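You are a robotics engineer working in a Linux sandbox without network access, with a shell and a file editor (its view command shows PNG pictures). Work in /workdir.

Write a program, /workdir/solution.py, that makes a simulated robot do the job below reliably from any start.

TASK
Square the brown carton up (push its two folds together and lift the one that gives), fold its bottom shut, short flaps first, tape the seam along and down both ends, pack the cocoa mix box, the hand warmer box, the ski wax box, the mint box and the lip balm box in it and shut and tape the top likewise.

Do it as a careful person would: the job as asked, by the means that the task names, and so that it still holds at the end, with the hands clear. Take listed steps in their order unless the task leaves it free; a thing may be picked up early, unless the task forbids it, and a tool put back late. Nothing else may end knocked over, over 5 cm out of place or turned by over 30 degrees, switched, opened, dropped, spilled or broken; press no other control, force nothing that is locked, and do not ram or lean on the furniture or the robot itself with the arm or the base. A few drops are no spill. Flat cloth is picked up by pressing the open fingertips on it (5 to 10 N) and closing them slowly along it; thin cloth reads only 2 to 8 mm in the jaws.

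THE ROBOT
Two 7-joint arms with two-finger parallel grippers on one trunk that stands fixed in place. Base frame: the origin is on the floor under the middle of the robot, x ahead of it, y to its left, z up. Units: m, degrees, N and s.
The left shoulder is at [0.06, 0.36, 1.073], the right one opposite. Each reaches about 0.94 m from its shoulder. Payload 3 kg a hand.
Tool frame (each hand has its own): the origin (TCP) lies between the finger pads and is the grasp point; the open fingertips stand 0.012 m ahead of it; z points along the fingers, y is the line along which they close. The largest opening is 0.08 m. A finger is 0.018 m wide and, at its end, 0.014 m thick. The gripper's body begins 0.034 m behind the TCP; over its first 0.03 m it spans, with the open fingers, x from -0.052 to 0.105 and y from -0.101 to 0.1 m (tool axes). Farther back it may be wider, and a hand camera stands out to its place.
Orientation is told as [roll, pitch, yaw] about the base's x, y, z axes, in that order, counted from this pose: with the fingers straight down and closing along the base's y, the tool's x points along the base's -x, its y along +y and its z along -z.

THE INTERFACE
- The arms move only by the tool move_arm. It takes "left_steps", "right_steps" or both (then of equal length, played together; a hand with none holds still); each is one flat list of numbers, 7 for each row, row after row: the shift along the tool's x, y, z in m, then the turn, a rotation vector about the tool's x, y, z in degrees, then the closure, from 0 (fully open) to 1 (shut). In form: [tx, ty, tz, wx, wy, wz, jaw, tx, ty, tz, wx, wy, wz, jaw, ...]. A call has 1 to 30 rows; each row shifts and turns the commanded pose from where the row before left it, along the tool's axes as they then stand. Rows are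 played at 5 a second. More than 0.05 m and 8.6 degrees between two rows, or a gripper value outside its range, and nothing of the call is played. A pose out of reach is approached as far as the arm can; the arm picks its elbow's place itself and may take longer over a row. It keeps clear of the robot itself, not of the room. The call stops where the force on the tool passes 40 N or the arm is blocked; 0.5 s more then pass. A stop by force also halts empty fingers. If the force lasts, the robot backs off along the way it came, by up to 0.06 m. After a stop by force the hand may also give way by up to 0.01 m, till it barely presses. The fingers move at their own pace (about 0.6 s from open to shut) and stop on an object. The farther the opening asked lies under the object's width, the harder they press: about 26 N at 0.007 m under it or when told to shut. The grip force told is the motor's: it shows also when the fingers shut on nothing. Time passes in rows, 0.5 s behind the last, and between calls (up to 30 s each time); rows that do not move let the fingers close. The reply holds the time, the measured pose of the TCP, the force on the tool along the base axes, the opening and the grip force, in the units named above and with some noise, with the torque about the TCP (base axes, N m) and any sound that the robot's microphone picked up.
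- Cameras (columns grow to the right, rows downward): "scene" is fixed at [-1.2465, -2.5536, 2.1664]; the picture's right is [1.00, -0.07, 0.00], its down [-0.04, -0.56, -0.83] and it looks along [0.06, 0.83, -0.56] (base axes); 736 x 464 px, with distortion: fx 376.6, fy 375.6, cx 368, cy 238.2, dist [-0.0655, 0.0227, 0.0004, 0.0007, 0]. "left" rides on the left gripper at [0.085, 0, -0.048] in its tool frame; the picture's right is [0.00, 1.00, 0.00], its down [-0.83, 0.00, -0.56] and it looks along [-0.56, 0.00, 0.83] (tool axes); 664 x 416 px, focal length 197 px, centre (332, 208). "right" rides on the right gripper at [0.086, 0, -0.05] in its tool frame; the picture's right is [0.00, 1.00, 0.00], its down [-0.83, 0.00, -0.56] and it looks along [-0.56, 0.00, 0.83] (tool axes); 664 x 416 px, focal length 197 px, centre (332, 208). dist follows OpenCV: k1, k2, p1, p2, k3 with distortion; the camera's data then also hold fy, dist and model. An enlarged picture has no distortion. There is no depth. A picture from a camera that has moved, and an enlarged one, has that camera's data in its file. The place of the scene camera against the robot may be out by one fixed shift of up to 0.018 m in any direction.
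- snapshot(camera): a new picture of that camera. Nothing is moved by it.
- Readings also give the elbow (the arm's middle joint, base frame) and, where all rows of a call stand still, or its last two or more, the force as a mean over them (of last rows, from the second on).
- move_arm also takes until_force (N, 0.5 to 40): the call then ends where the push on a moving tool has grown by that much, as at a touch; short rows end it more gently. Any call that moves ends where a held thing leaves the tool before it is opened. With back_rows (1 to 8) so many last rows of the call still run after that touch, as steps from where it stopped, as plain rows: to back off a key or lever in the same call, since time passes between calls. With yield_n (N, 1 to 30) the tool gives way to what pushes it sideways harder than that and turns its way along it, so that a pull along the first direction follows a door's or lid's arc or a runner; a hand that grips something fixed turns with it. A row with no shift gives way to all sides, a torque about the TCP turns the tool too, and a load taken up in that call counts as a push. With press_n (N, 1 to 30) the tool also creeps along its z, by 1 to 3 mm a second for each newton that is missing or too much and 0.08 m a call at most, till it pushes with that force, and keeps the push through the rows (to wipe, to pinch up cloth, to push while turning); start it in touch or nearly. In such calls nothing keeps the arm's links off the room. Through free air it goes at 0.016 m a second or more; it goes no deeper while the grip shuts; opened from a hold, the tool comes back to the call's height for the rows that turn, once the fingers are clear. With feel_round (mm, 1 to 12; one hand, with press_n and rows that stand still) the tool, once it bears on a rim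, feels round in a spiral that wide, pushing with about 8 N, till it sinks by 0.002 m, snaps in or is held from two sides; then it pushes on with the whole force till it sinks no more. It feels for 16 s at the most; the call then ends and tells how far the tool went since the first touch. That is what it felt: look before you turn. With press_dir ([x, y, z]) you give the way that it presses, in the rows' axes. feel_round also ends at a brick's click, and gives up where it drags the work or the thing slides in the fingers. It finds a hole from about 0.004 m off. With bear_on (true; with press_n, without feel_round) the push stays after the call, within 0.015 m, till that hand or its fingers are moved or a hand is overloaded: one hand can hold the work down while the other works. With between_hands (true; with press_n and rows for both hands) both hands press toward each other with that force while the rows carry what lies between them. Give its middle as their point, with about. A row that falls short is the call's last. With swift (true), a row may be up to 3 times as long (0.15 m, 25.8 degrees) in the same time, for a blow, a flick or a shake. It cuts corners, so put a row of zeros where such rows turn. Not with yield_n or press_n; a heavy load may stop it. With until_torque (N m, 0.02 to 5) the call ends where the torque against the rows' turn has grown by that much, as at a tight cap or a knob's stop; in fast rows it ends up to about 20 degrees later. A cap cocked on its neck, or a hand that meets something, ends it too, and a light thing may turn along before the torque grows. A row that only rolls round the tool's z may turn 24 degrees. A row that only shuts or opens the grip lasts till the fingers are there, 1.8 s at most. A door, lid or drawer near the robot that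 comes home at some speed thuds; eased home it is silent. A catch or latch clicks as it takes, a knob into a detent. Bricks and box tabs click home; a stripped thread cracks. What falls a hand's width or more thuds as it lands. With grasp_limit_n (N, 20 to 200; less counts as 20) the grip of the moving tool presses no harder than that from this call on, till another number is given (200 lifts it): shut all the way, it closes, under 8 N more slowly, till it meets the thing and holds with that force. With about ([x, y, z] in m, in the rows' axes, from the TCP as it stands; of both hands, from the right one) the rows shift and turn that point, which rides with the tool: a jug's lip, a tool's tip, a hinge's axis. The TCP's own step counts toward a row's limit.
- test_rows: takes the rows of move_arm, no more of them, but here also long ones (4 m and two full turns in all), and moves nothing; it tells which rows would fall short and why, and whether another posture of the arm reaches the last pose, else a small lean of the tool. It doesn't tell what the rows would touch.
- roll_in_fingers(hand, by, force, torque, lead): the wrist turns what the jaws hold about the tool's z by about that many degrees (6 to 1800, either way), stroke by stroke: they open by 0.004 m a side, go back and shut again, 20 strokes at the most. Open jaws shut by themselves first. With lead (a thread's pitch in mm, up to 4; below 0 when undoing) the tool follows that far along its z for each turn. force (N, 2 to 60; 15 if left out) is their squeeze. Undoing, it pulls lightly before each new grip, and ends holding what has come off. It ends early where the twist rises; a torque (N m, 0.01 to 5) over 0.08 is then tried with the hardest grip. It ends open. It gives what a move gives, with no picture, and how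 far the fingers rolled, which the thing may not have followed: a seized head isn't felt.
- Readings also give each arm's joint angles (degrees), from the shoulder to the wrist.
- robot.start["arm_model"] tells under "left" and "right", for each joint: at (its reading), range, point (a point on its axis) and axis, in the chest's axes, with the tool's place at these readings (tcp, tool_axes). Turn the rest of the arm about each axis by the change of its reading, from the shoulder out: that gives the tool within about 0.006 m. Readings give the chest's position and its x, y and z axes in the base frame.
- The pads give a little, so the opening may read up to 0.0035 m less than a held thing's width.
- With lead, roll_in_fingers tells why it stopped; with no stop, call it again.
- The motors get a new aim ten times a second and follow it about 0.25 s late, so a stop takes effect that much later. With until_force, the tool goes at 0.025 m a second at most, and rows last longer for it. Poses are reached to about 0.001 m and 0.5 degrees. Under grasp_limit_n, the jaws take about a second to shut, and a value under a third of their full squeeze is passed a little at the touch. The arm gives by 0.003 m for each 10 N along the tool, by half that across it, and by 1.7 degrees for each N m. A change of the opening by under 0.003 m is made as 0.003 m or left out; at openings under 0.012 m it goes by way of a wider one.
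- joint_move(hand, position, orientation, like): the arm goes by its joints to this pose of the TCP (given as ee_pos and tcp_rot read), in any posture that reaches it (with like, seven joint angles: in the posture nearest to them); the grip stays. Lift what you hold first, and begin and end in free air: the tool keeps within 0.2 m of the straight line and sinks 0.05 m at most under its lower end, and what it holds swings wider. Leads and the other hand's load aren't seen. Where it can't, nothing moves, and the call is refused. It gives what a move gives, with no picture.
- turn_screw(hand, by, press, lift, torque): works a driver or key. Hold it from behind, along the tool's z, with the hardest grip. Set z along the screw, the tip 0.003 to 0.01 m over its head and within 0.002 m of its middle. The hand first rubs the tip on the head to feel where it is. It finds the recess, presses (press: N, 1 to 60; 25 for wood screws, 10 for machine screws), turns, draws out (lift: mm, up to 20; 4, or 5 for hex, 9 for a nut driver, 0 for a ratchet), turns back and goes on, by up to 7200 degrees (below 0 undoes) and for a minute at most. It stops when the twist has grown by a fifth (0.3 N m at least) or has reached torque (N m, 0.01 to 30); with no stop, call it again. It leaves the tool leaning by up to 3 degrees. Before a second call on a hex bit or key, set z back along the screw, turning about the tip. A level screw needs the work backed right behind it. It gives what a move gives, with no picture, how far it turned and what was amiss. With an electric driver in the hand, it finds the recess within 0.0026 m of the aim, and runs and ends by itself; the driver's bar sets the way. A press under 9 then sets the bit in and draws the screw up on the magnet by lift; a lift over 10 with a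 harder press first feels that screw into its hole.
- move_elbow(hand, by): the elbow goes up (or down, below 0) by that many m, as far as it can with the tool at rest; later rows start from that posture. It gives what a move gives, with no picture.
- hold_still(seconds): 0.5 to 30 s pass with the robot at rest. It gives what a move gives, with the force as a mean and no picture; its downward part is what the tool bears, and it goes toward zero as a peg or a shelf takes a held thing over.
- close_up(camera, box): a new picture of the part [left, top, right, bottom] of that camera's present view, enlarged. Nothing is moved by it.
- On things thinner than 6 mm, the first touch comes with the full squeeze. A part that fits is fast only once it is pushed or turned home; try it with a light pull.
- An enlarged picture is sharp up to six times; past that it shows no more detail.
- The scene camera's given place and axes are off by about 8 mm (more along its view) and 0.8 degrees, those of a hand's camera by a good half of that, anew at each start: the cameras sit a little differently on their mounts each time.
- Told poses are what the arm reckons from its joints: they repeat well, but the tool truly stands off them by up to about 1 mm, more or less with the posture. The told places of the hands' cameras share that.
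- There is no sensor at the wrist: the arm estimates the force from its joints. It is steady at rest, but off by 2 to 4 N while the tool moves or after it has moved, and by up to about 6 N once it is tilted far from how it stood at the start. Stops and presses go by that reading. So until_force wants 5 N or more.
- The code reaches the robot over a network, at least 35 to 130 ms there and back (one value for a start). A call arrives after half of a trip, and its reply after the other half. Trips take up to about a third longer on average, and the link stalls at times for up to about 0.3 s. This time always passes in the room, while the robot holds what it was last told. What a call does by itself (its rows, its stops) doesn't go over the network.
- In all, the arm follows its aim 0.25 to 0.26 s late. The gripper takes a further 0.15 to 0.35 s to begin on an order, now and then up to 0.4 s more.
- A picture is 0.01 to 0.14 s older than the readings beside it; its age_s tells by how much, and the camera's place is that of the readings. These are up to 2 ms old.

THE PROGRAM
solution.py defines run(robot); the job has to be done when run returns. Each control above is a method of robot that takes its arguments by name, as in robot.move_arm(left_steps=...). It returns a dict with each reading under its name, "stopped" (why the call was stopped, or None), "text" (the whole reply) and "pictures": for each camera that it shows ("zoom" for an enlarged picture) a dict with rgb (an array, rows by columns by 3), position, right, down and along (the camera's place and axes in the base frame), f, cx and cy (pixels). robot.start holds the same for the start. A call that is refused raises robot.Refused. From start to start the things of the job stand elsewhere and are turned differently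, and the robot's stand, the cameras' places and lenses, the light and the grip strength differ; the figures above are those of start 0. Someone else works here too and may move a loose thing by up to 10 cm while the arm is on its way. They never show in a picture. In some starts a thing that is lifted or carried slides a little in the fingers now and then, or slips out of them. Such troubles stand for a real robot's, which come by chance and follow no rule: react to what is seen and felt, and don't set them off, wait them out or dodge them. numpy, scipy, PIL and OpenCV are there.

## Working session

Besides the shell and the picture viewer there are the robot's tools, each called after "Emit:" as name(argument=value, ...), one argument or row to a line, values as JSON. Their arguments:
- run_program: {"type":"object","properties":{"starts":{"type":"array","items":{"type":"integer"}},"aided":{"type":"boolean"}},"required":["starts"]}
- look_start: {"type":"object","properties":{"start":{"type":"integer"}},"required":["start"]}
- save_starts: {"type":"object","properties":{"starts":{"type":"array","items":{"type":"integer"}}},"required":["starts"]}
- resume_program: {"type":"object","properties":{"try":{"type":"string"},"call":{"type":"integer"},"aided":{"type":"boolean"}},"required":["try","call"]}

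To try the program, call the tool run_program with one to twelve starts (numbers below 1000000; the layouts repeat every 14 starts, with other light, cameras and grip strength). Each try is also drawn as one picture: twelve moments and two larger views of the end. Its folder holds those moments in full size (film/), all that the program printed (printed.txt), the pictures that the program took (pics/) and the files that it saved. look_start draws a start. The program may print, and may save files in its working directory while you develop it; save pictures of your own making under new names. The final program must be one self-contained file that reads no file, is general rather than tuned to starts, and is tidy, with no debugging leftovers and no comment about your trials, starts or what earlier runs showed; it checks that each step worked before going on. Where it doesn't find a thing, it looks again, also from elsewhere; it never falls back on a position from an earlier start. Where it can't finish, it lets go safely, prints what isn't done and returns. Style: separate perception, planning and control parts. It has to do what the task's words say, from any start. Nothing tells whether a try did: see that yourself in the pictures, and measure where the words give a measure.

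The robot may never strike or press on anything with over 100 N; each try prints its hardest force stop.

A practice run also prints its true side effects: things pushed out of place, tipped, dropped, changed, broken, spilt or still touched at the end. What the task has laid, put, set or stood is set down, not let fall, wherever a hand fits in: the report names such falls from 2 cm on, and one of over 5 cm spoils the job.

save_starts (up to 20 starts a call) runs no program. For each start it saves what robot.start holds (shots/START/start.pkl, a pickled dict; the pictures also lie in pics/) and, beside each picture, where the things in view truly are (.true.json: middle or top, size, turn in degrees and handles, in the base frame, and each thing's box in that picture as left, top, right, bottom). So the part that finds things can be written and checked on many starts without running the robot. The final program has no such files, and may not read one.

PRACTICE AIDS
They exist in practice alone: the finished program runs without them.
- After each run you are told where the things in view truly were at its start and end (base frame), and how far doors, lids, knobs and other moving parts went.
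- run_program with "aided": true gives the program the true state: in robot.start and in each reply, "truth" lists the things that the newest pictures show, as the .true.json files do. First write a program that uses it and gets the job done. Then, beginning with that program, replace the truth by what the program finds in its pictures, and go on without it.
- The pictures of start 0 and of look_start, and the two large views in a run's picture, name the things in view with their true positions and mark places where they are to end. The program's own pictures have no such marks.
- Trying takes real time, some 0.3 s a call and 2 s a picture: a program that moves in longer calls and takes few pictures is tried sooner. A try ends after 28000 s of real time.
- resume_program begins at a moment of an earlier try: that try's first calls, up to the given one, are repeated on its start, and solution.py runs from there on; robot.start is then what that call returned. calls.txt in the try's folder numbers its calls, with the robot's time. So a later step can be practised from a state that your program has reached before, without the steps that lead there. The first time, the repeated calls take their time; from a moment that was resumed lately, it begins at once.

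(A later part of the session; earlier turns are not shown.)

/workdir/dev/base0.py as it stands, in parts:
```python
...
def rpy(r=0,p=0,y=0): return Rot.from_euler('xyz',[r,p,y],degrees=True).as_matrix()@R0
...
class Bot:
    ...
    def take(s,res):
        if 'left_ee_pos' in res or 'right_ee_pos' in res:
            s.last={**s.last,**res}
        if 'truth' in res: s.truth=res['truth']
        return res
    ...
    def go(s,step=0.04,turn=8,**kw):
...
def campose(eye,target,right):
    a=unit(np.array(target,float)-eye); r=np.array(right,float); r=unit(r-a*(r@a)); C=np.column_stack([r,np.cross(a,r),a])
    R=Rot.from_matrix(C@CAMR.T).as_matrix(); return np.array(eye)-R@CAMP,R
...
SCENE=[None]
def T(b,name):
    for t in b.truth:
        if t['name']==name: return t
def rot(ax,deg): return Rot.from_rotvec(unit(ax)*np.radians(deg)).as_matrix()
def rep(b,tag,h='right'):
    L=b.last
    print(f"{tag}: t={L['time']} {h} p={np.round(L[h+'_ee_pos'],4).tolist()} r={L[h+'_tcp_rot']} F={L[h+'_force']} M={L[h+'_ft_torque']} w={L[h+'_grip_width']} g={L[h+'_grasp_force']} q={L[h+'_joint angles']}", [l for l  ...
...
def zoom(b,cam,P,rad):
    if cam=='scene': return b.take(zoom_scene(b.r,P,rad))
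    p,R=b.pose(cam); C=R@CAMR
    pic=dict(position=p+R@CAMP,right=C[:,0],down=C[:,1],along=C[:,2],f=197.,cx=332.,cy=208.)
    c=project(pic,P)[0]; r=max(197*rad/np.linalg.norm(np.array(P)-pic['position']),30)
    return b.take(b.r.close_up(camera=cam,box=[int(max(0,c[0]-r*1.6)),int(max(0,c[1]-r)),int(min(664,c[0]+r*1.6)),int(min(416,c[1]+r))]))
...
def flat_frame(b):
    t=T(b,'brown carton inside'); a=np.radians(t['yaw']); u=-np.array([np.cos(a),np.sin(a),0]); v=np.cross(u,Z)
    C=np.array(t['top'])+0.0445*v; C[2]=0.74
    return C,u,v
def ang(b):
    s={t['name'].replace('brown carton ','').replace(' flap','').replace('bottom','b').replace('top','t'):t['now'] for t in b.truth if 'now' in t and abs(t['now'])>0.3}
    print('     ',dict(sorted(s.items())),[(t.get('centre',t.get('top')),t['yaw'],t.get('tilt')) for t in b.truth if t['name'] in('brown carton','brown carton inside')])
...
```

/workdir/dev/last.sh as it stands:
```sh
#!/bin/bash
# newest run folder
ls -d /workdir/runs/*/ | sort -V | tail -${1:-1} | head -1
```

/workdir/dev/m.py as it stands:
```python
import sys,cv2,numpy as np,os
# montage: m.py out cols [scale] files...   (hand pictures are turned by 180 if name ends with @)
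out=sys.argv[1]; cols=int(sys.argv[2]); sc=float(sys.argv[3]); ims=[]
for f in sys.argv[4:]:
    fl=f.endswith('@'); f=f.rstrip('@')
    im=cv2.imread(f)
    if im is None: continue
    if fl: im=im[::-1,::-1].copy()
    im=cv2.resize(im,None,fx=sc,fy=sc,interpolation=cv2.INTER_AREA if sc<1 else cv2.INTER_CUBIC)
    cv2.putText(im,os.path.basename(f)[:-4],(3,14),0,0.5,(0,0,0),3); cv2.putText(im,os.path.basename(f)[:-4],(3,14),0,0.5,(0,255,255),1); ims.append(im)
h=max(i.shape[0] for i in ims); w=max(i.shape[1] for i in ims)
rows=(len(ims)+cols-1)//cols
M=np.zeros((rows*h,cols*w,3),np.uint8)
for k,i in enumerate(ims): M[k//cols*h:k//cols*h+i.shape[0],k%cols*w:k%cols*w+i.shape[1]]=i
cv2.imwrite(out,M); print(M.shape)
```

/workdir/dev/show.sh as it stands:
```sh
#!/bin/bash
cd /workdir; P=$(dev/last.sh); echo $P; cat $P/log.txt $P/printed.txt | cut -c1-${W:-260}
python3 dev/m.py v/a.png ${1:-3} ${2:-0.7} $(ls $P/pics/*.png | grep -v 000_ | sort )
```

Emit:
run_program(
  starts=[5,3],
  aided=true,
)

```text
start 5: the program ran to its end; ended at 66 s after 19 calls; force stops 0; side effects: none; picture: runs/011_start5/film.png
truly, at the start (base frame, m): brown carton middle [0.722, -0.046, 0.742], turned -89.0 degrees; cocoa mix box middle [0.803, 0.141, 0.758], turned 126.0 degrees; brown carton inside top [0.678, -0.047, 0.818], turned -89.0 degrees; hand warmer box middle [0.748, 0.326, 0.758], turned 120.0 degrees; ski wax box middle [0.673, 0.176, 0.754], turned -122.0 degrees; mint box middle [0.762, -0.386, 0.752], turned -169.0 degrees; lip balm box middle [0.857, -0.359, 0.751], turned 71.0 degrees; brown carton back bottom flap middle [0.637, -0.198, 0.751], turned to 0.0 degrees (shut 90.0, open 0.0); brown carton back wall middle [0.725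, -0.196, 0.751], turned to 178.0 degrees (shut 90.0, open 0.0); brown carton back top flap middle [0.814, -0.194, 0.751], turned to 0.0 degrees (shut 90.0, open 0.0); brown carton front bottom flap middle [0.634, -0.048, 0.742], turned to 0.0 degrees (shut 90.0, open 0.0); brown carton left bottom flap middle [0.637, -0.013, 0.748], turned to 0.0 degrees (shut 90.0, open 0.0); brown carton left wall middle [0.722, -0.011, 0.748], turned to 2.0 degrees (shut 90.0, open 0.0); brown carton left top flap middle [0.807, -0.01, 0.748], turned to 0.0 degrees (shut 90.0, open 0.0); brown carton front top flap middle [0.811, -0.045, 0.742], turned to 0.0 degrees (shut 90.0, open 0.0); red tape gun middle [0.712, -0.542, 0.769], turned 4.0 degrees
truly, at the end (base frame, m): brown carton middle [0.723, -0.035, 0.742], turned -89.0 degrees; cocoa mix box middle [0.803, 0.141, 0.758], turned 126.0 degrees; brown carton inside top [0.679, -0.036, 0.818], turned -89.0 degrees; hand warmer box middle [0.748, 0.326, 0.758], turned 120.0 degrees; ski wax box middle [0.673, 0.176, 0.754], turned -122.0 degrees; mint box middle [0.762, -0.386, 0.752], turned -169.0 degrees; lip balm box middle [0.857, -0.359, 0.751], turned 71.0 degrees; brown carton left wall middle [0.722, 0.051, 0.815], turned to 69.7 degrees (shut 90.0, open 0.0); brown carton left bottom flap middle [0.637, 0.049, 0.815], turned to 0.0 degrees (shut 90.0, open 0.0); brown carton left top flap middle [0.807, 0.052, 0.815], turned to 0.0 degrees (shut 90.0, open 0.0); brown carton right wall middle [0.726, -0.173, 0.813], turned to 69.7 degrees (shut 90.0, open 0.0); brown carton right bottom flap middle [0.641, -0.174, 0.813], turned to 0.0 degrees (shut 90.0, open 0.0); brown carton right top flap middle [0.811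, -0.171, 0.813], turned to 0.0 degrees (shut 90.0, open 0.0); brown carton back wall middle [0.724, -0.087, 0.886], turned to 110.3 degrees (shut 90.0, open 0.0); brown carton front bottom flap middle [0.635, -0.036, 0.742], turned to 0.1 degrees (shut 90.0, open 0.0); brown carton front top flap middle [0.812, -0.033, 0.742], turned to 0.1 degrees (shut 90.0, open 0.0)
truly, parts that move: brown carton back bottom flap turns from 90 (shut) to 0 (open) degrees: 0 at the start, 0 to 0 on the way, 0 at the end; brown carton back wall turns from 90 (shut) to 0 (open) degrees: 178 at the start, 57.7 to 178 on the way, 110.3 at the end; brown carton back top flap turns from 90 (shut) to 0 (open) degrees: 0 at the start, 0 to 0 on the way, 0 at the end; brown carton front bottom flap turns from 90 (shut) to 0 (open) degrees: 0 at the start, 0 to 0.1 on the way, 0.1 at the end; brown carton left bottom flap turns from 90 (shut) to 0 (open) degrees: 0 at the start, 0 to 0 on the way, 0 at the end; brown carton left wall turns from 90 (shut) to 0 (open) degrees: 2 at the start, 2 to 122.3 on the way, 69.7 at the end; brown carton left top flap turns from 90 (shut) to 0 (open) degrees: 0 at the start, 0 to 0 on the way, 0 at the end; brown carton front top flap turns from 90 (shut) to 0 (open) degrees: 0 at the start, 0 to 0.1 on the way, 0.1 at the end

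start 3: the program ran to its end; ended at 44 s after 27 calls; force stops 2, the hardest at 50 N; side effects: none; picture: runs/011_start3/film.png
truly, at the start (base frame, m): brown carton middle [0.679, 0.067, 0.742], turned -81.0 degrees; cocoa mix box middle [0.898, 0.119, 0.758], turned 177.0 degrees; brown carton inside top [0.635, 0.06, 0.818], turned -81.0 degrees; hand warmer box middle [0.858, 0.254, 0.758], turned 3.0 degrees; ski wax box middle [0.712, 0.27, 0.754], turned 112.0 degrees; mint box middle [0.772, -0.265, 0.752], turned 131.0 degrees; lip balm box middle [0.588, -0.274, 0.751], turned -33.0 degrees; brown carton back bottom flap middle [0.615, -0.095, 0.751], turned to 0.0 degrees (shut 90.0, open 0.0); brown carton back wall middle [0.703, -0.081, 0.751], turned to 178.0 degrees (shut 90.0, open 0.0); brown carton left bottom flap middle [0.59, 0.088, 0.748], turned to 0.0 degrees (shut 90.0, open 0.0); brown carton left wall middle [0.673, 0.102, 0.748], turned to 2.0 degrees (shut 90.0, open 0.0); brown carton front bottom flap middle [0.591, 0.053, 0.742], turned to 0.0 degrees (shut 90.0, open 0.0); brown carton back top flap middle [0.791, -0.066, 0.751], turned to 0.0 degrees (shut 90.0, open 0.0); red tape gun middle [0.743, -0.401, 0.769], turned 2.0 degrees; brown carton left top flap middle [0.757, 0.116, 0.748], turned to 0.0 degrees (shut 90.0, open 0.0); brown carton front top flap middle [0.767, 0.082, 0.742], turned to 0.0 degrees (shut 90.0, open 0.0)
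truly, at the end (base frame, m): brown carton middle [0.677, 0.074, 0.742], turned -81.0 degrees; cocoa mix box middle [0.898, 0.119, 0.758], turned 177.0 degrees; brown carton inside top [0.633, 0.067, 0.818], turned -81.0 degrees; hand warmer box middle [0.858, 0.254, 0.758], turned 3.0 degrees; ski wax box middle [0.712, 0.27, 0.754], turned 112.0 degrees; mint box middle [0.772, -0.265, 0.752], turned 131.0 degrees; lip balm box middle [0.588, -0.274, 0.751], turned -33.0 degrees; brown carton left wall middle [0.662, 0.169, 0.817], turned to 77.7 degrees (shut 90.0, open 0.0); brown carton left top flap middle [0.746, 0.183, 0.817], turned to 0.0 degrees (shut 90.0, open 0.0); brown carton left bottom flap middle [0.578, 0.155, 0.817], turned to 0.0 degrees (shut 90.0, open 0.0); brown carton right wall middle [0.698, -0.052, 0.817], turned to 77.7 degrees (shut 90.0, open 0.0); brown carton right bottom flap middle [0.614, -0.066, 0.816], turned to 0.0 degrees (shut 90.0, open 0.0); brown carton right top flap middle [0.782, -0.038, 0.816], turned to 0.0 degrees (shut 90.0, open 0.0); brown carton front top flap middle [0.765, 0.089, 0.742], turned to 0.1 degrees (shut 90.0, open 0.0); brown carton front bottom flap middle [0.59, 0.06, 0.742], turned to 0.1 degrees (shut 90.0, open 0.0); brown carton back wall middle [0.683, 0.043, 0.892], turned to 102.3 degrees (shut 90.0, open 0.0)
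truly, parts that move: brown carton back bottom flap turns from 90 (shut) to 0 (open) degrees: 0 at the start, 0 to 0 on the way, 0 at the end; brown carton back wall turns from 90 (shut) to 0 (open) degrees: 178 at the start, 45 to 178 on the way, 102.3 at the end; brown carton left bottom flap turns from 90 (shut) to 0 (open) degrees: 0 at the start, 0 to 0 on the way, 0 at the end; brown carton left wall turns from 90 (shut) to 0 (open) degrees: 2 at the start, 2 to 135 on the way, 77.7 at the end; brown carton front bottom flap turns from 90 (shut) to 0 (open) degrees: 0 at the start, 0 to 0.1 on the way, 0.1 at the end; brown carton back top flap turns from 90 (shut) to 0 (open) degrees: 0 at the start, 0 to 0 on the way, 0 at the end; brown carton left top flap turns from 90 (shut) to 0 (open) degrees: 0 at the start, 0 to 0 on the way, 0 at the end; brown carton front top flap turns from 90 (shut) to 0 (open) degrees: 0 at the start, 0 to 0.1 on the way, 0.1 at the end
```

```bash
cd /workdir; tail -12 $(dev/last.sh 2)/log.txt; dev/show.sh | tail -28
```

```text
[100.0, 30.0, 35.0, 25.0, 0.0] t 29.4 l [0.663, 0.162, 0.856] F[-0.2, -1.2, 0.6] w0.0401 | r [0.705, -0.095, 0.895] F[1.2, -1.8, 5.9] w0.0401 
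      {'back wall': 75.6, 'left wall': 104.4, 'right wall': 104.4} [([0.682, 0.053, 0.795], -80.0, 29), ([0.644, 0.008, 0.862], -80.0, None)]
[90.0, 25.0, 35.0, 25.0, 0.0] t 30.8 l [0.662, 0.172, 0.838] F[-1.1, 0.4, -0.6] w0.0401 | r [0.708, -0.108, 0.891] F[1.6, -2.3, 8.1] w0.0399 
      {'back wall': 86.1, 'left wall': 93.9, 'right wall': 93.9} [([0.681, 0.057, 0.786], -80.0, 24), ([0.642, 0.019, 0.856], -80.0, None)]
[80.0, 20.0, 35.0, 25.0, 0.0] t 32.3 l [0.661, 0.179, 0.821] F[-0.7, -0.2, 2.0] w0.0401 | r [0.709, -0.12, 0.885] F[0.6, -3.4, 8.1] w0.0399 
      {'back wall': 96.8, 'left wall': 83.2, 'right wall': 83.2} [([0.68, 0.062, 0.778], -81.0, 19), ([0.64, 0.03, 0.85], -81.0, None)]
[80.0, 20.0, 35.0, 25.0, 0.03] t 33.7 l [0.656, 0.207, 0.815] F[-1.0, -2.0, 0.8] w0.0401 | r [0.713, -0.147, 0.886] F[0.6, 1.8, -0.2] w0.0401 
      {'back wall': 102.3, 'left wall': 77.7, 'right wall': 77.7} [([0.677, 0.074, 0.742], -81.0, 0), ([0.633, 0.067, 0.818], -81.0, None)]
end t 33.7 l [0.656, 0.207, 0.815] F[-1.0, -2.0, 0.8] w0.0401 | r [0.713, -0.147, 0.886] F[0.6, 1.8, -0.2] w0.0401 
      {'back wall': 102.3, 'left wall': 77.7, 'right wall': 77.7} [([0.677, 0.074, 0.742], -81.0, 0), ([0.633, 0.067, 0.818], -81.0, None)]
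end t 44.4 l [0.656, 0.207, 0.816] F[-0.9, -1.9, 0.8] w0.0401 | r [0.713, -0.147, 0.886] F[0.4, 1.8, -0.2] w0.0401 
      {'back wall': 102.3, 'left wall': 77.7, 'right wall': 77.7} [([0.677, 0.074, 0.742], -81.0, 0), ([0.633, 0.067, 0.818], -81.0, None)]
      {'back wall': 178.0, 'left wall': 2.0} [([0.725, -0.036, 0.742], -89.0, 0), ([0.68, -0.037, 0.818], -89.0, None)]
[15.0, 0.0, 0.0, 20.0, -0.006] t 8.8 l [0.722, 0.082, 0.755] F[-3.4, 12.0, 3.8] w0.0403 | r [0.728, -0.303, 0.79] F[2.0, -13.8, 0.2] w0.0399 
      {'back wall': 165.6, 'left wall': 14.4} [([0.725, -0.036, 0.742], -89.0, 0), ([0.68, -0.037, 0.818], -89.0, None)]
[30.0, 0.0, 0.0, 20.0, -0.006] t 10.1 l [0.722, 0.083, 0.755] F[-2.1, 11.4, 1.0] w0.0403 | r [0.729, -0.288, 0.827] F[1.0, -13.5, 4.7] w0.0399 
      {'back wall': 150.2, 'left wall': 29.8} [([0.725, -0.037, 0.742], -89.0, 0), ([0.68, -0.037, 0.818], -89.0, None)]
[50.0, 0.0, 0.0, 15.0, -0.004] t 12.3 l [0.721, 0.083, 0.754] F[-0.6, 8.0, 0.7] w0.0403 | r [0.728, -0.254, 0.868] F[0.3, -10.8, 6.5] w0.0399 
      {'back wall': 130.0, 'left wall': 50.0} [([0.724, -0.037, 0.742], -89.0, 0), ([0.68, -0.038, 0.819], -89.0, None)]
[70.0, 14.0, 15.0, 20.0, 0.0] t 14.4 l [0.722, 0.078, 0.805] F[-1.1, 3.6, -1.5] w0.0403 | r [0.727, -0.243, 0.877] F[1.8, -4.7, 2.5] w0.0399 
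      {'back wall': 110.0, 'left wall': 70.0} [([0.724, -0.041, 0.768], -89.0, 14), ([0.68, -0.06, 0.843], -89.0, None)]
[90.0, 25.0, 28.0, 22.0, 0.0] t 15.8 l [0.722, 0.064, 0.842] F[-1.8, 2.8, -0.1] w0.0399 | r [0.726, -0.221, 0.889] F[-0.3, -3.4, 1.7] w0.0399 
      {'back wall': 88.7, 'left wall': 91.3} [([0.724, -0.048, 0.788], -89.0, 25), ([0.68, -0.082, 0.858], -89.0, None)]
[120.0, 40.0, 35.0, 25.0, 0.0] t 17.9 l [0.722, 0.034, 0.889] F[-2.2, 1.5, -1.9] w0.0403 | r [0.725, -0.183, 0.899] F[0.6, -3.2, -0.3] w0.0399 
      {'back wall': 57.7, 'left wall': 122.3} [([0.724, -0.064, 0.813], -89.0, 40), ([0.68, -0.114, 0.871], -89.0, None)]
[110.0, 35.0, 35.0, 25.0, 0.0] t 49.8 l [0.722, 0.045, 0.873] F[-2.8, 0.3, 0.4] w0.0399 | r [0.725, -0.197, 0.897] F[0.8, -2.3, 0.6] w0.0399 
      {'back wall': 67.9, 'left wall': 112.1} [([0.724, -0.059, 0.805], -89.0, 35), ([0.68, -0.104, 0.867], -89.0, None)]
[100.0, 30.0, 35.0, 25.0, 0.0] t 51.2 l [0.722, 0.056, 0.857] F[-3.5, 0.9, 1.5] w0.0399 | r [0.726, -0.209, 0.893] F[0.9, -2.2, 3.2] w0.0399 
      {'back wall': 78.1, 'left wall': 101.9} [([0.724, -0.053, 0.797], -89.0, 30), ([0.68, -0.092, 0.863], -89.0, None)]
[90.0, 25.0, 35.0, 25.0, 0.0] t 52.5 l [0.722, 0.065, 0.84] F[-2.5, 0.8, 2.5] w0.0399 | r [0.726, -0.222, 0.888] F[0.3, -2.8, 2.9] w0.0399 
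      {'back wall': 88.4, 'left wall': 91.6} [([0.724, -0.048, 0.788], -89.0, 25), ([0.68, -0.082, 0.858], -89.0, None)]
[80.0, 20.0, 35.0, 25.0, 0.0] t 54.0 l [0.722, 0.073, 0.822] F[-1.2, 1.5, 2.2] w0.0399 | r [0.726, -0.233, 0.882] F[0.1, -3.5, 3.7] w0.0399 
      {'back wall': 98.7, 'left wall': 81.3, 'right wall': 81.3} [([0.724, -0.045, 0.779], -89.0, 20), ([0.679, -0.071, 0.851], -89.0, None)]
[80.0, 20.0, 35.0, 25.0, 0.03] t 55.3 l [0.72, 0.101, 0.817] F[-1.8, -1.5, 1.2] w0.0399 | r [0.726, -0.262, 0.886] F[1.0, -1.1, 0.3] w0.0399 
      {'back wall': 110.3, 'left wall': 69.7, 'right wall': 69.7} [([0.723, -0.035, 0.742], -89.0, 0), ([0.679, -0.036, 0.818], -89.0, None)]
end t 55.3 l [0.72, 0.101, 0.817] F[-1.8, -1.5, 1.2] w0.0399 | r [0.726, -0.262, 0.886] F[1.0, -1.1, 0.3] w0.0399 
      {'back wall': 110.3, 'left wall': 69.7, 'right wall': 69.7} [([0.723, -0.035, 0.742], -89.0, 0), ([0.679, -0.036, 0.818], -89.0, None)]
end t 65.9 l [0.72, 0.101, 0.817] F[-1.9, -1.4, 1.2] w0.0399 | r [0.726, -0.261, 0.886] F[1.1, -1.2, 0.5] w0.0399 
      {'back wall': 110.3, 'left wall': 69.7, 'right wall': 69.7} [([0.723, -0.035, 0.742], -89.0, 0), ([0.679, -0.036, 0.818], -89.0, None)]
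(323, 1545, 3)
```

View /workdir/v/a.png

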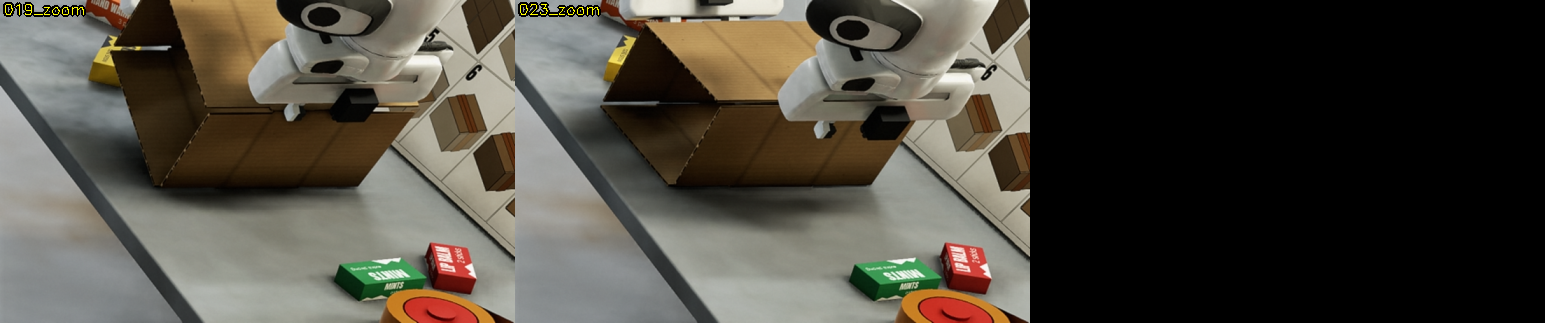

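```bash
cd /workdir; cat dev/base0.py - > solution.py <<'E'
def run(robot):
    b=Bot(robot); SCENE[0]=robot.start['pictures']['scene']
    C,u,v=flat_frame(b)
    t=T(b,'red tape gun'); G=rot(Z,t['yaw']); roller=np.array(t['centre'])+G@[0.1415,-0.0505,0]
    gp=roller+G@[-0.18,0.0325,0]; R=rpy(0,0,t['yaw'])
    b.go(right=([gp[0],gp[1],0.88],R,0.3),left=([0.6,0.3,0.95],))
    b.go(right=(gp,R),step=0.02); b.go(right=(None,None,1.0))
    b.go(right=(gp+[0,0,0.2],),step=0.02)
    off=R.T@(roller-gp); GR=G.T@R; W=np.column_stack([v,u,Z])
    def pose(P,phi):
        Gw=W@rot(Y,phi)@rot(X,90); Rw=Gw@GR
        return (np.array(P)-Rw@off,Rw)
    P=C+0.035*u+0.02*v+0.06*Z
    b.go(right=pose(P+[0,-0.1,0.05],45),step=0.03,turn=6)
    b.go(left=campose(C+0.3*u+0.14*Z-0.01*v,C+0.035*u+0.03*Z-0.01*v,v))
    for phi in (15,40,90,120):
        b.go(right=pose(P,phi)); rep(b,f'over {phi}')
        b.go(right=pose(P-0.045*Z,phi),until_force=8); rep(b,'touch')
        p,Q=b.cmd['right']
        b.go(right=(p-0.003*Z,)); b.take(robot.hold_still(seconds=1.5)); rep(b,'pressed')
        zoom(b,'left',P-0.04*Z,0.05)
        b.go(right=(p-0.003*Z-0.05*v,),step=0.005); rep(b,'dragged')
        zoom(b,'left',P-0.04*Z-0.02*v,0.05); ang(b)
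        b.go(right=(p+0.02*Z-0.05*v,),step=0.005); rep(b,'lifted')
        zoom(b,'left',P-0.04*Z-0.02*v,0.05); ang(b)
        b.go(right=(p+0.04*Z-0.05*v,),step=0.005)
E
```

```text
(no output)
```

Emit:
run_program(
  starts=[5],
  aided=true,
)

```text
start 5: the program ran to its end; ended at 65 s after 46 calls; force stops 0; side effects: parcel gun is still touched; picture: runs/012_start5/film.png
truly, at the start (base frame, m): brown carton middle [0.722, -0.046, 0.742], turned -89.0 degrees; cocoa mix box middle [0.803, 0.141, 0.758], turned 126.0 degrees; brown carton inside top [0.678, -0.047, 0.818], turned -89.0 degrees; hand warmer box middle [0.748, 0.326, 0.758], turned 120.0 degrees; ski wax box middle [0.673, 0.176, 0.754], turned -122.0 degrees; mint box middle [0.762, -0.386, 0.752], turned -169.0 degrees; lip balm box middle [0.857, -0.359, 0.751], turned 71.0 degrees; brown carton back bottom flap middle [0.637, -0.198, 0.751], turned to 0.0 degrees (shut 90.0, open 0.0); brown carton back wall middle [0.725, -0.196, 0.751], turned to 178.0 degrees (shut 90.0, open 0.0); brown carton back top flap middle [0.814, -0.194, 0.751], turned to 0.0 degrees (shut 90.0, open 0.0); brown carton front bottom flap middle [0.634, -0.048, 0.742], turned to 0.0 degrees (shut 90.0, open 0.0); brown carton left bottom flap middle [0.637, -0.013, 0.748], turned to 0.0 degrees (shut 90.0, open 0.0); brown carton left wall middle [0.722, -0.011, 0.748], turned to 2.0 degrees (shut 90.0, open 0.0); brown carton left top flap middle [0.807, -0.01, 0.748], turned to 0.0 degrees (shut 90.0, open 0.0); brown carton front top flap middle [0.811, -0.045, 0.742], turned to 0.0 degrees (shut 90.0, open 0.0); red tape gun middle [0.712, -0.542, 0.769], turned 4.0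 degrees
truly, at the end (base frame, m): brown carton middle [0.722, -0.046, 0.742], turned -89.0 degrees; cocoa mix box middle [0.803, 0.141, 0.758], turned 126.0 degrees; brown carton inside top [0.678, -0.047, 0.818], turned -89.0 degrees; hand warmer box middle [0.748, 0.326, 0.758], turned 120.0 degrees; ski wax box middle [0.673, 0.176, 0.754], turned -122.0 degrees; mint box middle [0.762, -0.386, 0.752], turned -169.0 degrees; lip balm box middle [0.857, -0.359, 0.751], turned 71.0 degrees; red tape gun middle [0.787, -0.013, 0.939], turned -178.0 degrees; brown carton left wall middle [0.722, -0.011, 0.748], turned to 2.0 degrees (shut 90.0, open 0.0); brown carton left bottom flap middle [0.637, -0.013, 0.748], turned to 0.0 degrees (shut 90.0, open 0.0); brown carton left top flap middle [0.807, -0.01, 0.748], turned to 0.0 degrees (shut 90.0, open 0.0); brown carton front top flap middle [0.811, -0.045, 0.742], turned to 0.0 degrees (shut 90.0, open 0.0); brown carton front bottom flap middle [0.634, -0.048, 0.742], turned to 0.0 degrees (shut 90.0, open 0.0); brown carton back top flap middle [0.814, -0.194, 0.751], turned to 0.0 degrees (shut 90.0, open 0.0); brown carton back wall middle [0.725, -0.196, 0.751], turned to 178.0 degrees (shut 90.0, open 0.0); leaflet middle [1.041, -0.146, 0.873], turned -88.0 degrees
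truly, parts that move: brown carton back bottom flap turns from 90 (shut) to 0 (open) degrees: 0 at the start, 0 to 0 on the way, 0 at the end; brown carton back wall turns from 90 (shut) to 0 (open) degrees: 178 at the start, 178 to 178 on the way, 178 at the end; brown carton back top flap turns from 90 (shut) to 0 (open) degrees: 0 at the start, 0 to 0 on the way, 0 at the end; brown carton front bottom flap turns from 90 (shut) to 0 (open) degrees: 0 at the start, 0 to 0 on the way, 0 at the end; brown carton left bottom flap turns from 90 (shut) to 0 (open) degrees: 0 at the start, 0 to 0 on the way, 0 at the end; brown carton left wall turns from 90 (shut) to 0 (open) degrees: 2 at the start, 2 to 2 on the way, 2 at the end; brown carton left top flap turns from 90 (shut) to 0 (open) degrees: 0 at the start, 0 to 0 on the way, 0 at the end; brown carton front top flap turns from 90 (shut) to 0 (open) degrees: 0 at the start, 0 to 0 on the way, 0 at the end
```

```bash
cd /workdir; W=170 dev/show.sh 3 0.8
```

```text
/workdir/runs/012_start5/
over 15: t=16.9 right p=[0.5764, -0.0127, 0.8777] r=[89.8, 15.1, 0.9] F=[1.5, -2.0, -5.3] M=[0.04, 0.34, -0.01] w=0.022 g=27.1 q=[-6.6, 42.0, 24.8, 115.2, 93.5, 70.4, -51
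touch: t=19.4 right p=[0.5772, -0.0138, 0.8409] r=[89.9, 14.7, 1.0] F=[2.0, -1.1, -4.1] M=[0.08, 0.33, 0.1] w=0.022 g=27.5 q=[-5.8, 47.4, 23.6, 112.2, 92.4, 70.5, -54.3] 
pressed: t=22.2 right p=[0.5773, -0.0127, 0.8408] r=[89.4, 14.7, 0.9] F=[0.0, -1.9, 4.5] M=[-0.34, 0.21, 0.05] w=0.022 g=26.7 q=[-5.6, 47.3, 23.6, 112.2, 92.5, 70.0, -54.
dragged: t=24.8 right p=[0.5271, -0.0141, 0.8386] r=[89.9, 14.0, 1.1] F=[1.8, -2.3, -0.9] M=[0.05, -0.32, 0.25] w=0.022 g=26.5 q=[-7.1, 43.9, 25.1, 121.0, 95.1, 70.6, -60
      {'back wall': 178.0, 'left wall': 2.0} [([0.722, -0.046, 0.742], -89.0, 0), ([0.678, -0.047, 0.818], -89.0, None)]
lifted: t=26.4 right p=[0.5271, -0.0144, 0.8607] r=[90.0, 15.1, 1.0] F=[1.9, -2.6, -4.6] M=[0.04, 0.42, 0.03] w=0.022 g=26.8 q=[-7.8, 40.5, 26.0, 122.9, 95.7, 70.7, -57.9
      {'back wall': 178.0, 'left wall': 2.0} [([0.722, -0.046, 0.742], -89.0, 0), ([0.678, -0.047, 0.818], -89.0, None)]
over 40: t=29.4 right p=[0.6255, -0.0121, 0.9403] r=[90.1, 40.1, 1.1] F=[0.7, -2.6, -6.7] M=[0.34, 0.4, -0.26] w=0.022 g=27.0 q=[-7.6, 39.0, 26.1, 109.2, 91.3, 70.0, -17.
touch: t=31.8 right p=[0.6249, -0.0122, 0.9038] r=[90.1, 39.6, 1.1] F=[0.7, -1.3, -2.9] M=[0.03, 0.14, -0.17] w=0.022 g=27.3 q=[-6.9, 43.7, 25.2, 107.2, 90.5, 69.9, -20.3
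pressed: t=34.6 right p=[0.6252, -0.0118, 0.9021] r=[90.0, 39.1, 1.1] F=[1.1, -1.1, 2.5] M=[-0.16, -0.32, 0.03] w=0.022 g=26.7 q=[-6.7, 44.0, 25.1, 107.0, 90.4, 69.8, -20
dragged: t=37.2 right p=[0.5749, -0.0129, 0.9024] r=[89.8, 39.2, 1.0] F=[2.1, 0.0, 0.6] M=[0.17, -0.19, -0.05] w=0.022 g=26.5 q=[-8.4, 38.7, 26.8, 117.0, 93.5, 69.9, -25.
      {'back wall': 178.0, 'left wall': 2.0} [([0.722, -0.046, 0.742], -89.0, 0), ([0.678, -0.047, 0.818], -89.0, None)]
lifted: t=38.8 right p=[0.575, -0.0138, 0.924] r=[90.0, 40.4, 1.0] F=[2.2, 0.0, -6.3] M=[0.31, 0.32, 0.06] w=0.022 g=26.3 q=[-9.1, 35.7, 27.6, 118.4, 94.0, 70.2, -23.0] [
      {'back wall': 178.0, 'left wall': 2.0} [([0.722, -0.046, 0.742], -89.0, 0), ([0.678, -0.047, 0.818], -89.0, None)]
over 90: t=42.3 right p=[0.7751, -0.0107, 0.9771] r=[-91.9, 89.6, 179.0] F=[2.2, -1.5, -4.8] M=[0.09, 0.31, 0.21] w=0.022 g=26.8 q=[-1.6, 56.5, 22.2, 72.0, 81.2, 71.0, 53
touch: t=44.8 right p=[0.775, -0.0096, 0.9434] r=[-89.5, 89.2, -178.6] F=[0.0, -0.2, -2.5] M=[0.04, 0.43, -0.11] w=0.022 g=26.8 q=[-1.2, 60.3, 22.0, 70.2, 80.8, 71.0, 52.
pressed: t=47.6 right p=[0.7752, -0.0103, 0.9433] r=[-95.4, 89.1, 175.5] F=[1.5, -0.1, 1.8] M=[0.06, 0.45, -0.04] w=0.022 g=26.2 q=[-1.3, 60.3, 22.0, 70.1, 80.8, 71.0, 52
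dragged: t=50.2 right p=[0.7257, -0.0111, 0.9431] r=[-89.9, 89.0, -179.0] F=[3.1, -0.4, 5.3] M=[0.07, 0.52, -0.01] w=0.022 g=27.4 q=[-4.4, 51.9, 24.1, 85.8, 84.0, 69.6, 4
      {'back wall': 178.0, 'left wall': 2.0} [([0.722, -0.046, 0.742], -89.0, 0), ([0.678, -0.047, 0.818], -89.0, None)]
lifted: t=51.8 right p=[0.7247, -0.0117, 0.9624] r=[-88.2, 89.3, -177.3] F=[2.3, -1.4, -5.6] M=[0.12, 0.29, 0.26] w=0.022 g=26.9 q=[-4.9, 49.6, 24.6, 87.0, 84.1, 69.5, 46
      {'back wall': 178.0, 'left wall': 2.0} [([0.722, -0.046, 0.742], -89.0, 0), ([0.678, -0.047, 0.818], -89.0, None)]
SHORT right [ 0.86000717 -0.00881772  0.93963457] [ 0.8377 -0.0098  0.9456] ['right hand out of reach, approached as far as the arm can: row 4 (row 4: the arm is stretche
over 120: t=55.2 right p=[0.8377, -0.0098, 0.9456] r=[-90.1, 64.8, -179.1] F=[1.8, -1.4, -3.6] M=[-0.15, 0.22, -0.08] w=0.022 g=27.5 q=[7.2, 86.3, 20.1, 22.8, 73.3, 76.5,
SHORT right [ 0.86000717 -0.00881772  0.89463457] [ 0.8379 -0.011   0.9439] ['right hand out of reach, approached as far as the arm can: row 1 (row 1: the arm is stretche
touch: t=56.1 right p=[0.8379, -0.011, 0.9439] r=[-90.0, 64.4, -179.1] F=[1.4, -0.7, -4.5] M=[-0.06, 0.19, -0.11] w=0.022 g=27.1 q=[6.8, 86.7, 21.9, 22.6, 71.4, 76.2, 97.
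pressed: t=58.9 right p=[0.8376, -0.011, 0.9407] r=[-90.0, 64.4, -179.1] F=[1.3, -2.6, -3.9] M=[-0.06, 0.06, -0.11] w=0.022 g=27.3 q=[6.3, 85.8, 22.1, 24.6, 71.5, 75.9, 9
dragged: t=61.5 right p=[0.7878, -0.0113, 0.9399] r=[-90.1, 64.4, -179.1] F=[1.8, -3.1, -5.1] M=[0.23, 0.11, 0.01] w=0.022 g=26.8 q=[-4.6, 65.1, 29.1, 65.2, 73.3, 68.3, 7
      {'back wall': 178.0, 'left wall': 2.0} [([0.722, -0.046, 0.742], -89.0, 0), ([0.678, -0.047, 0.818], -89.0, None)]
lifted: t=63.1 right p=[0.7878, -0.0113, 0.9628] r=[-90.0, 64.4, -179.0] F=[2.4, -1.6, -5.5] M=[0.05, 0.23, 0.13] w=0.022 g=27.1 q=[-5.1, 62.5, 29.5, 66.7, 73.5, 68.1, 81
      {'back wall': 178.0, 'left wall': 2.0} [([0.722, -0.046, 0.742], -89.0, 0), ([0.678, -0.047, 0.818], -89.0, None)]
(1332, 1593, 3)
```

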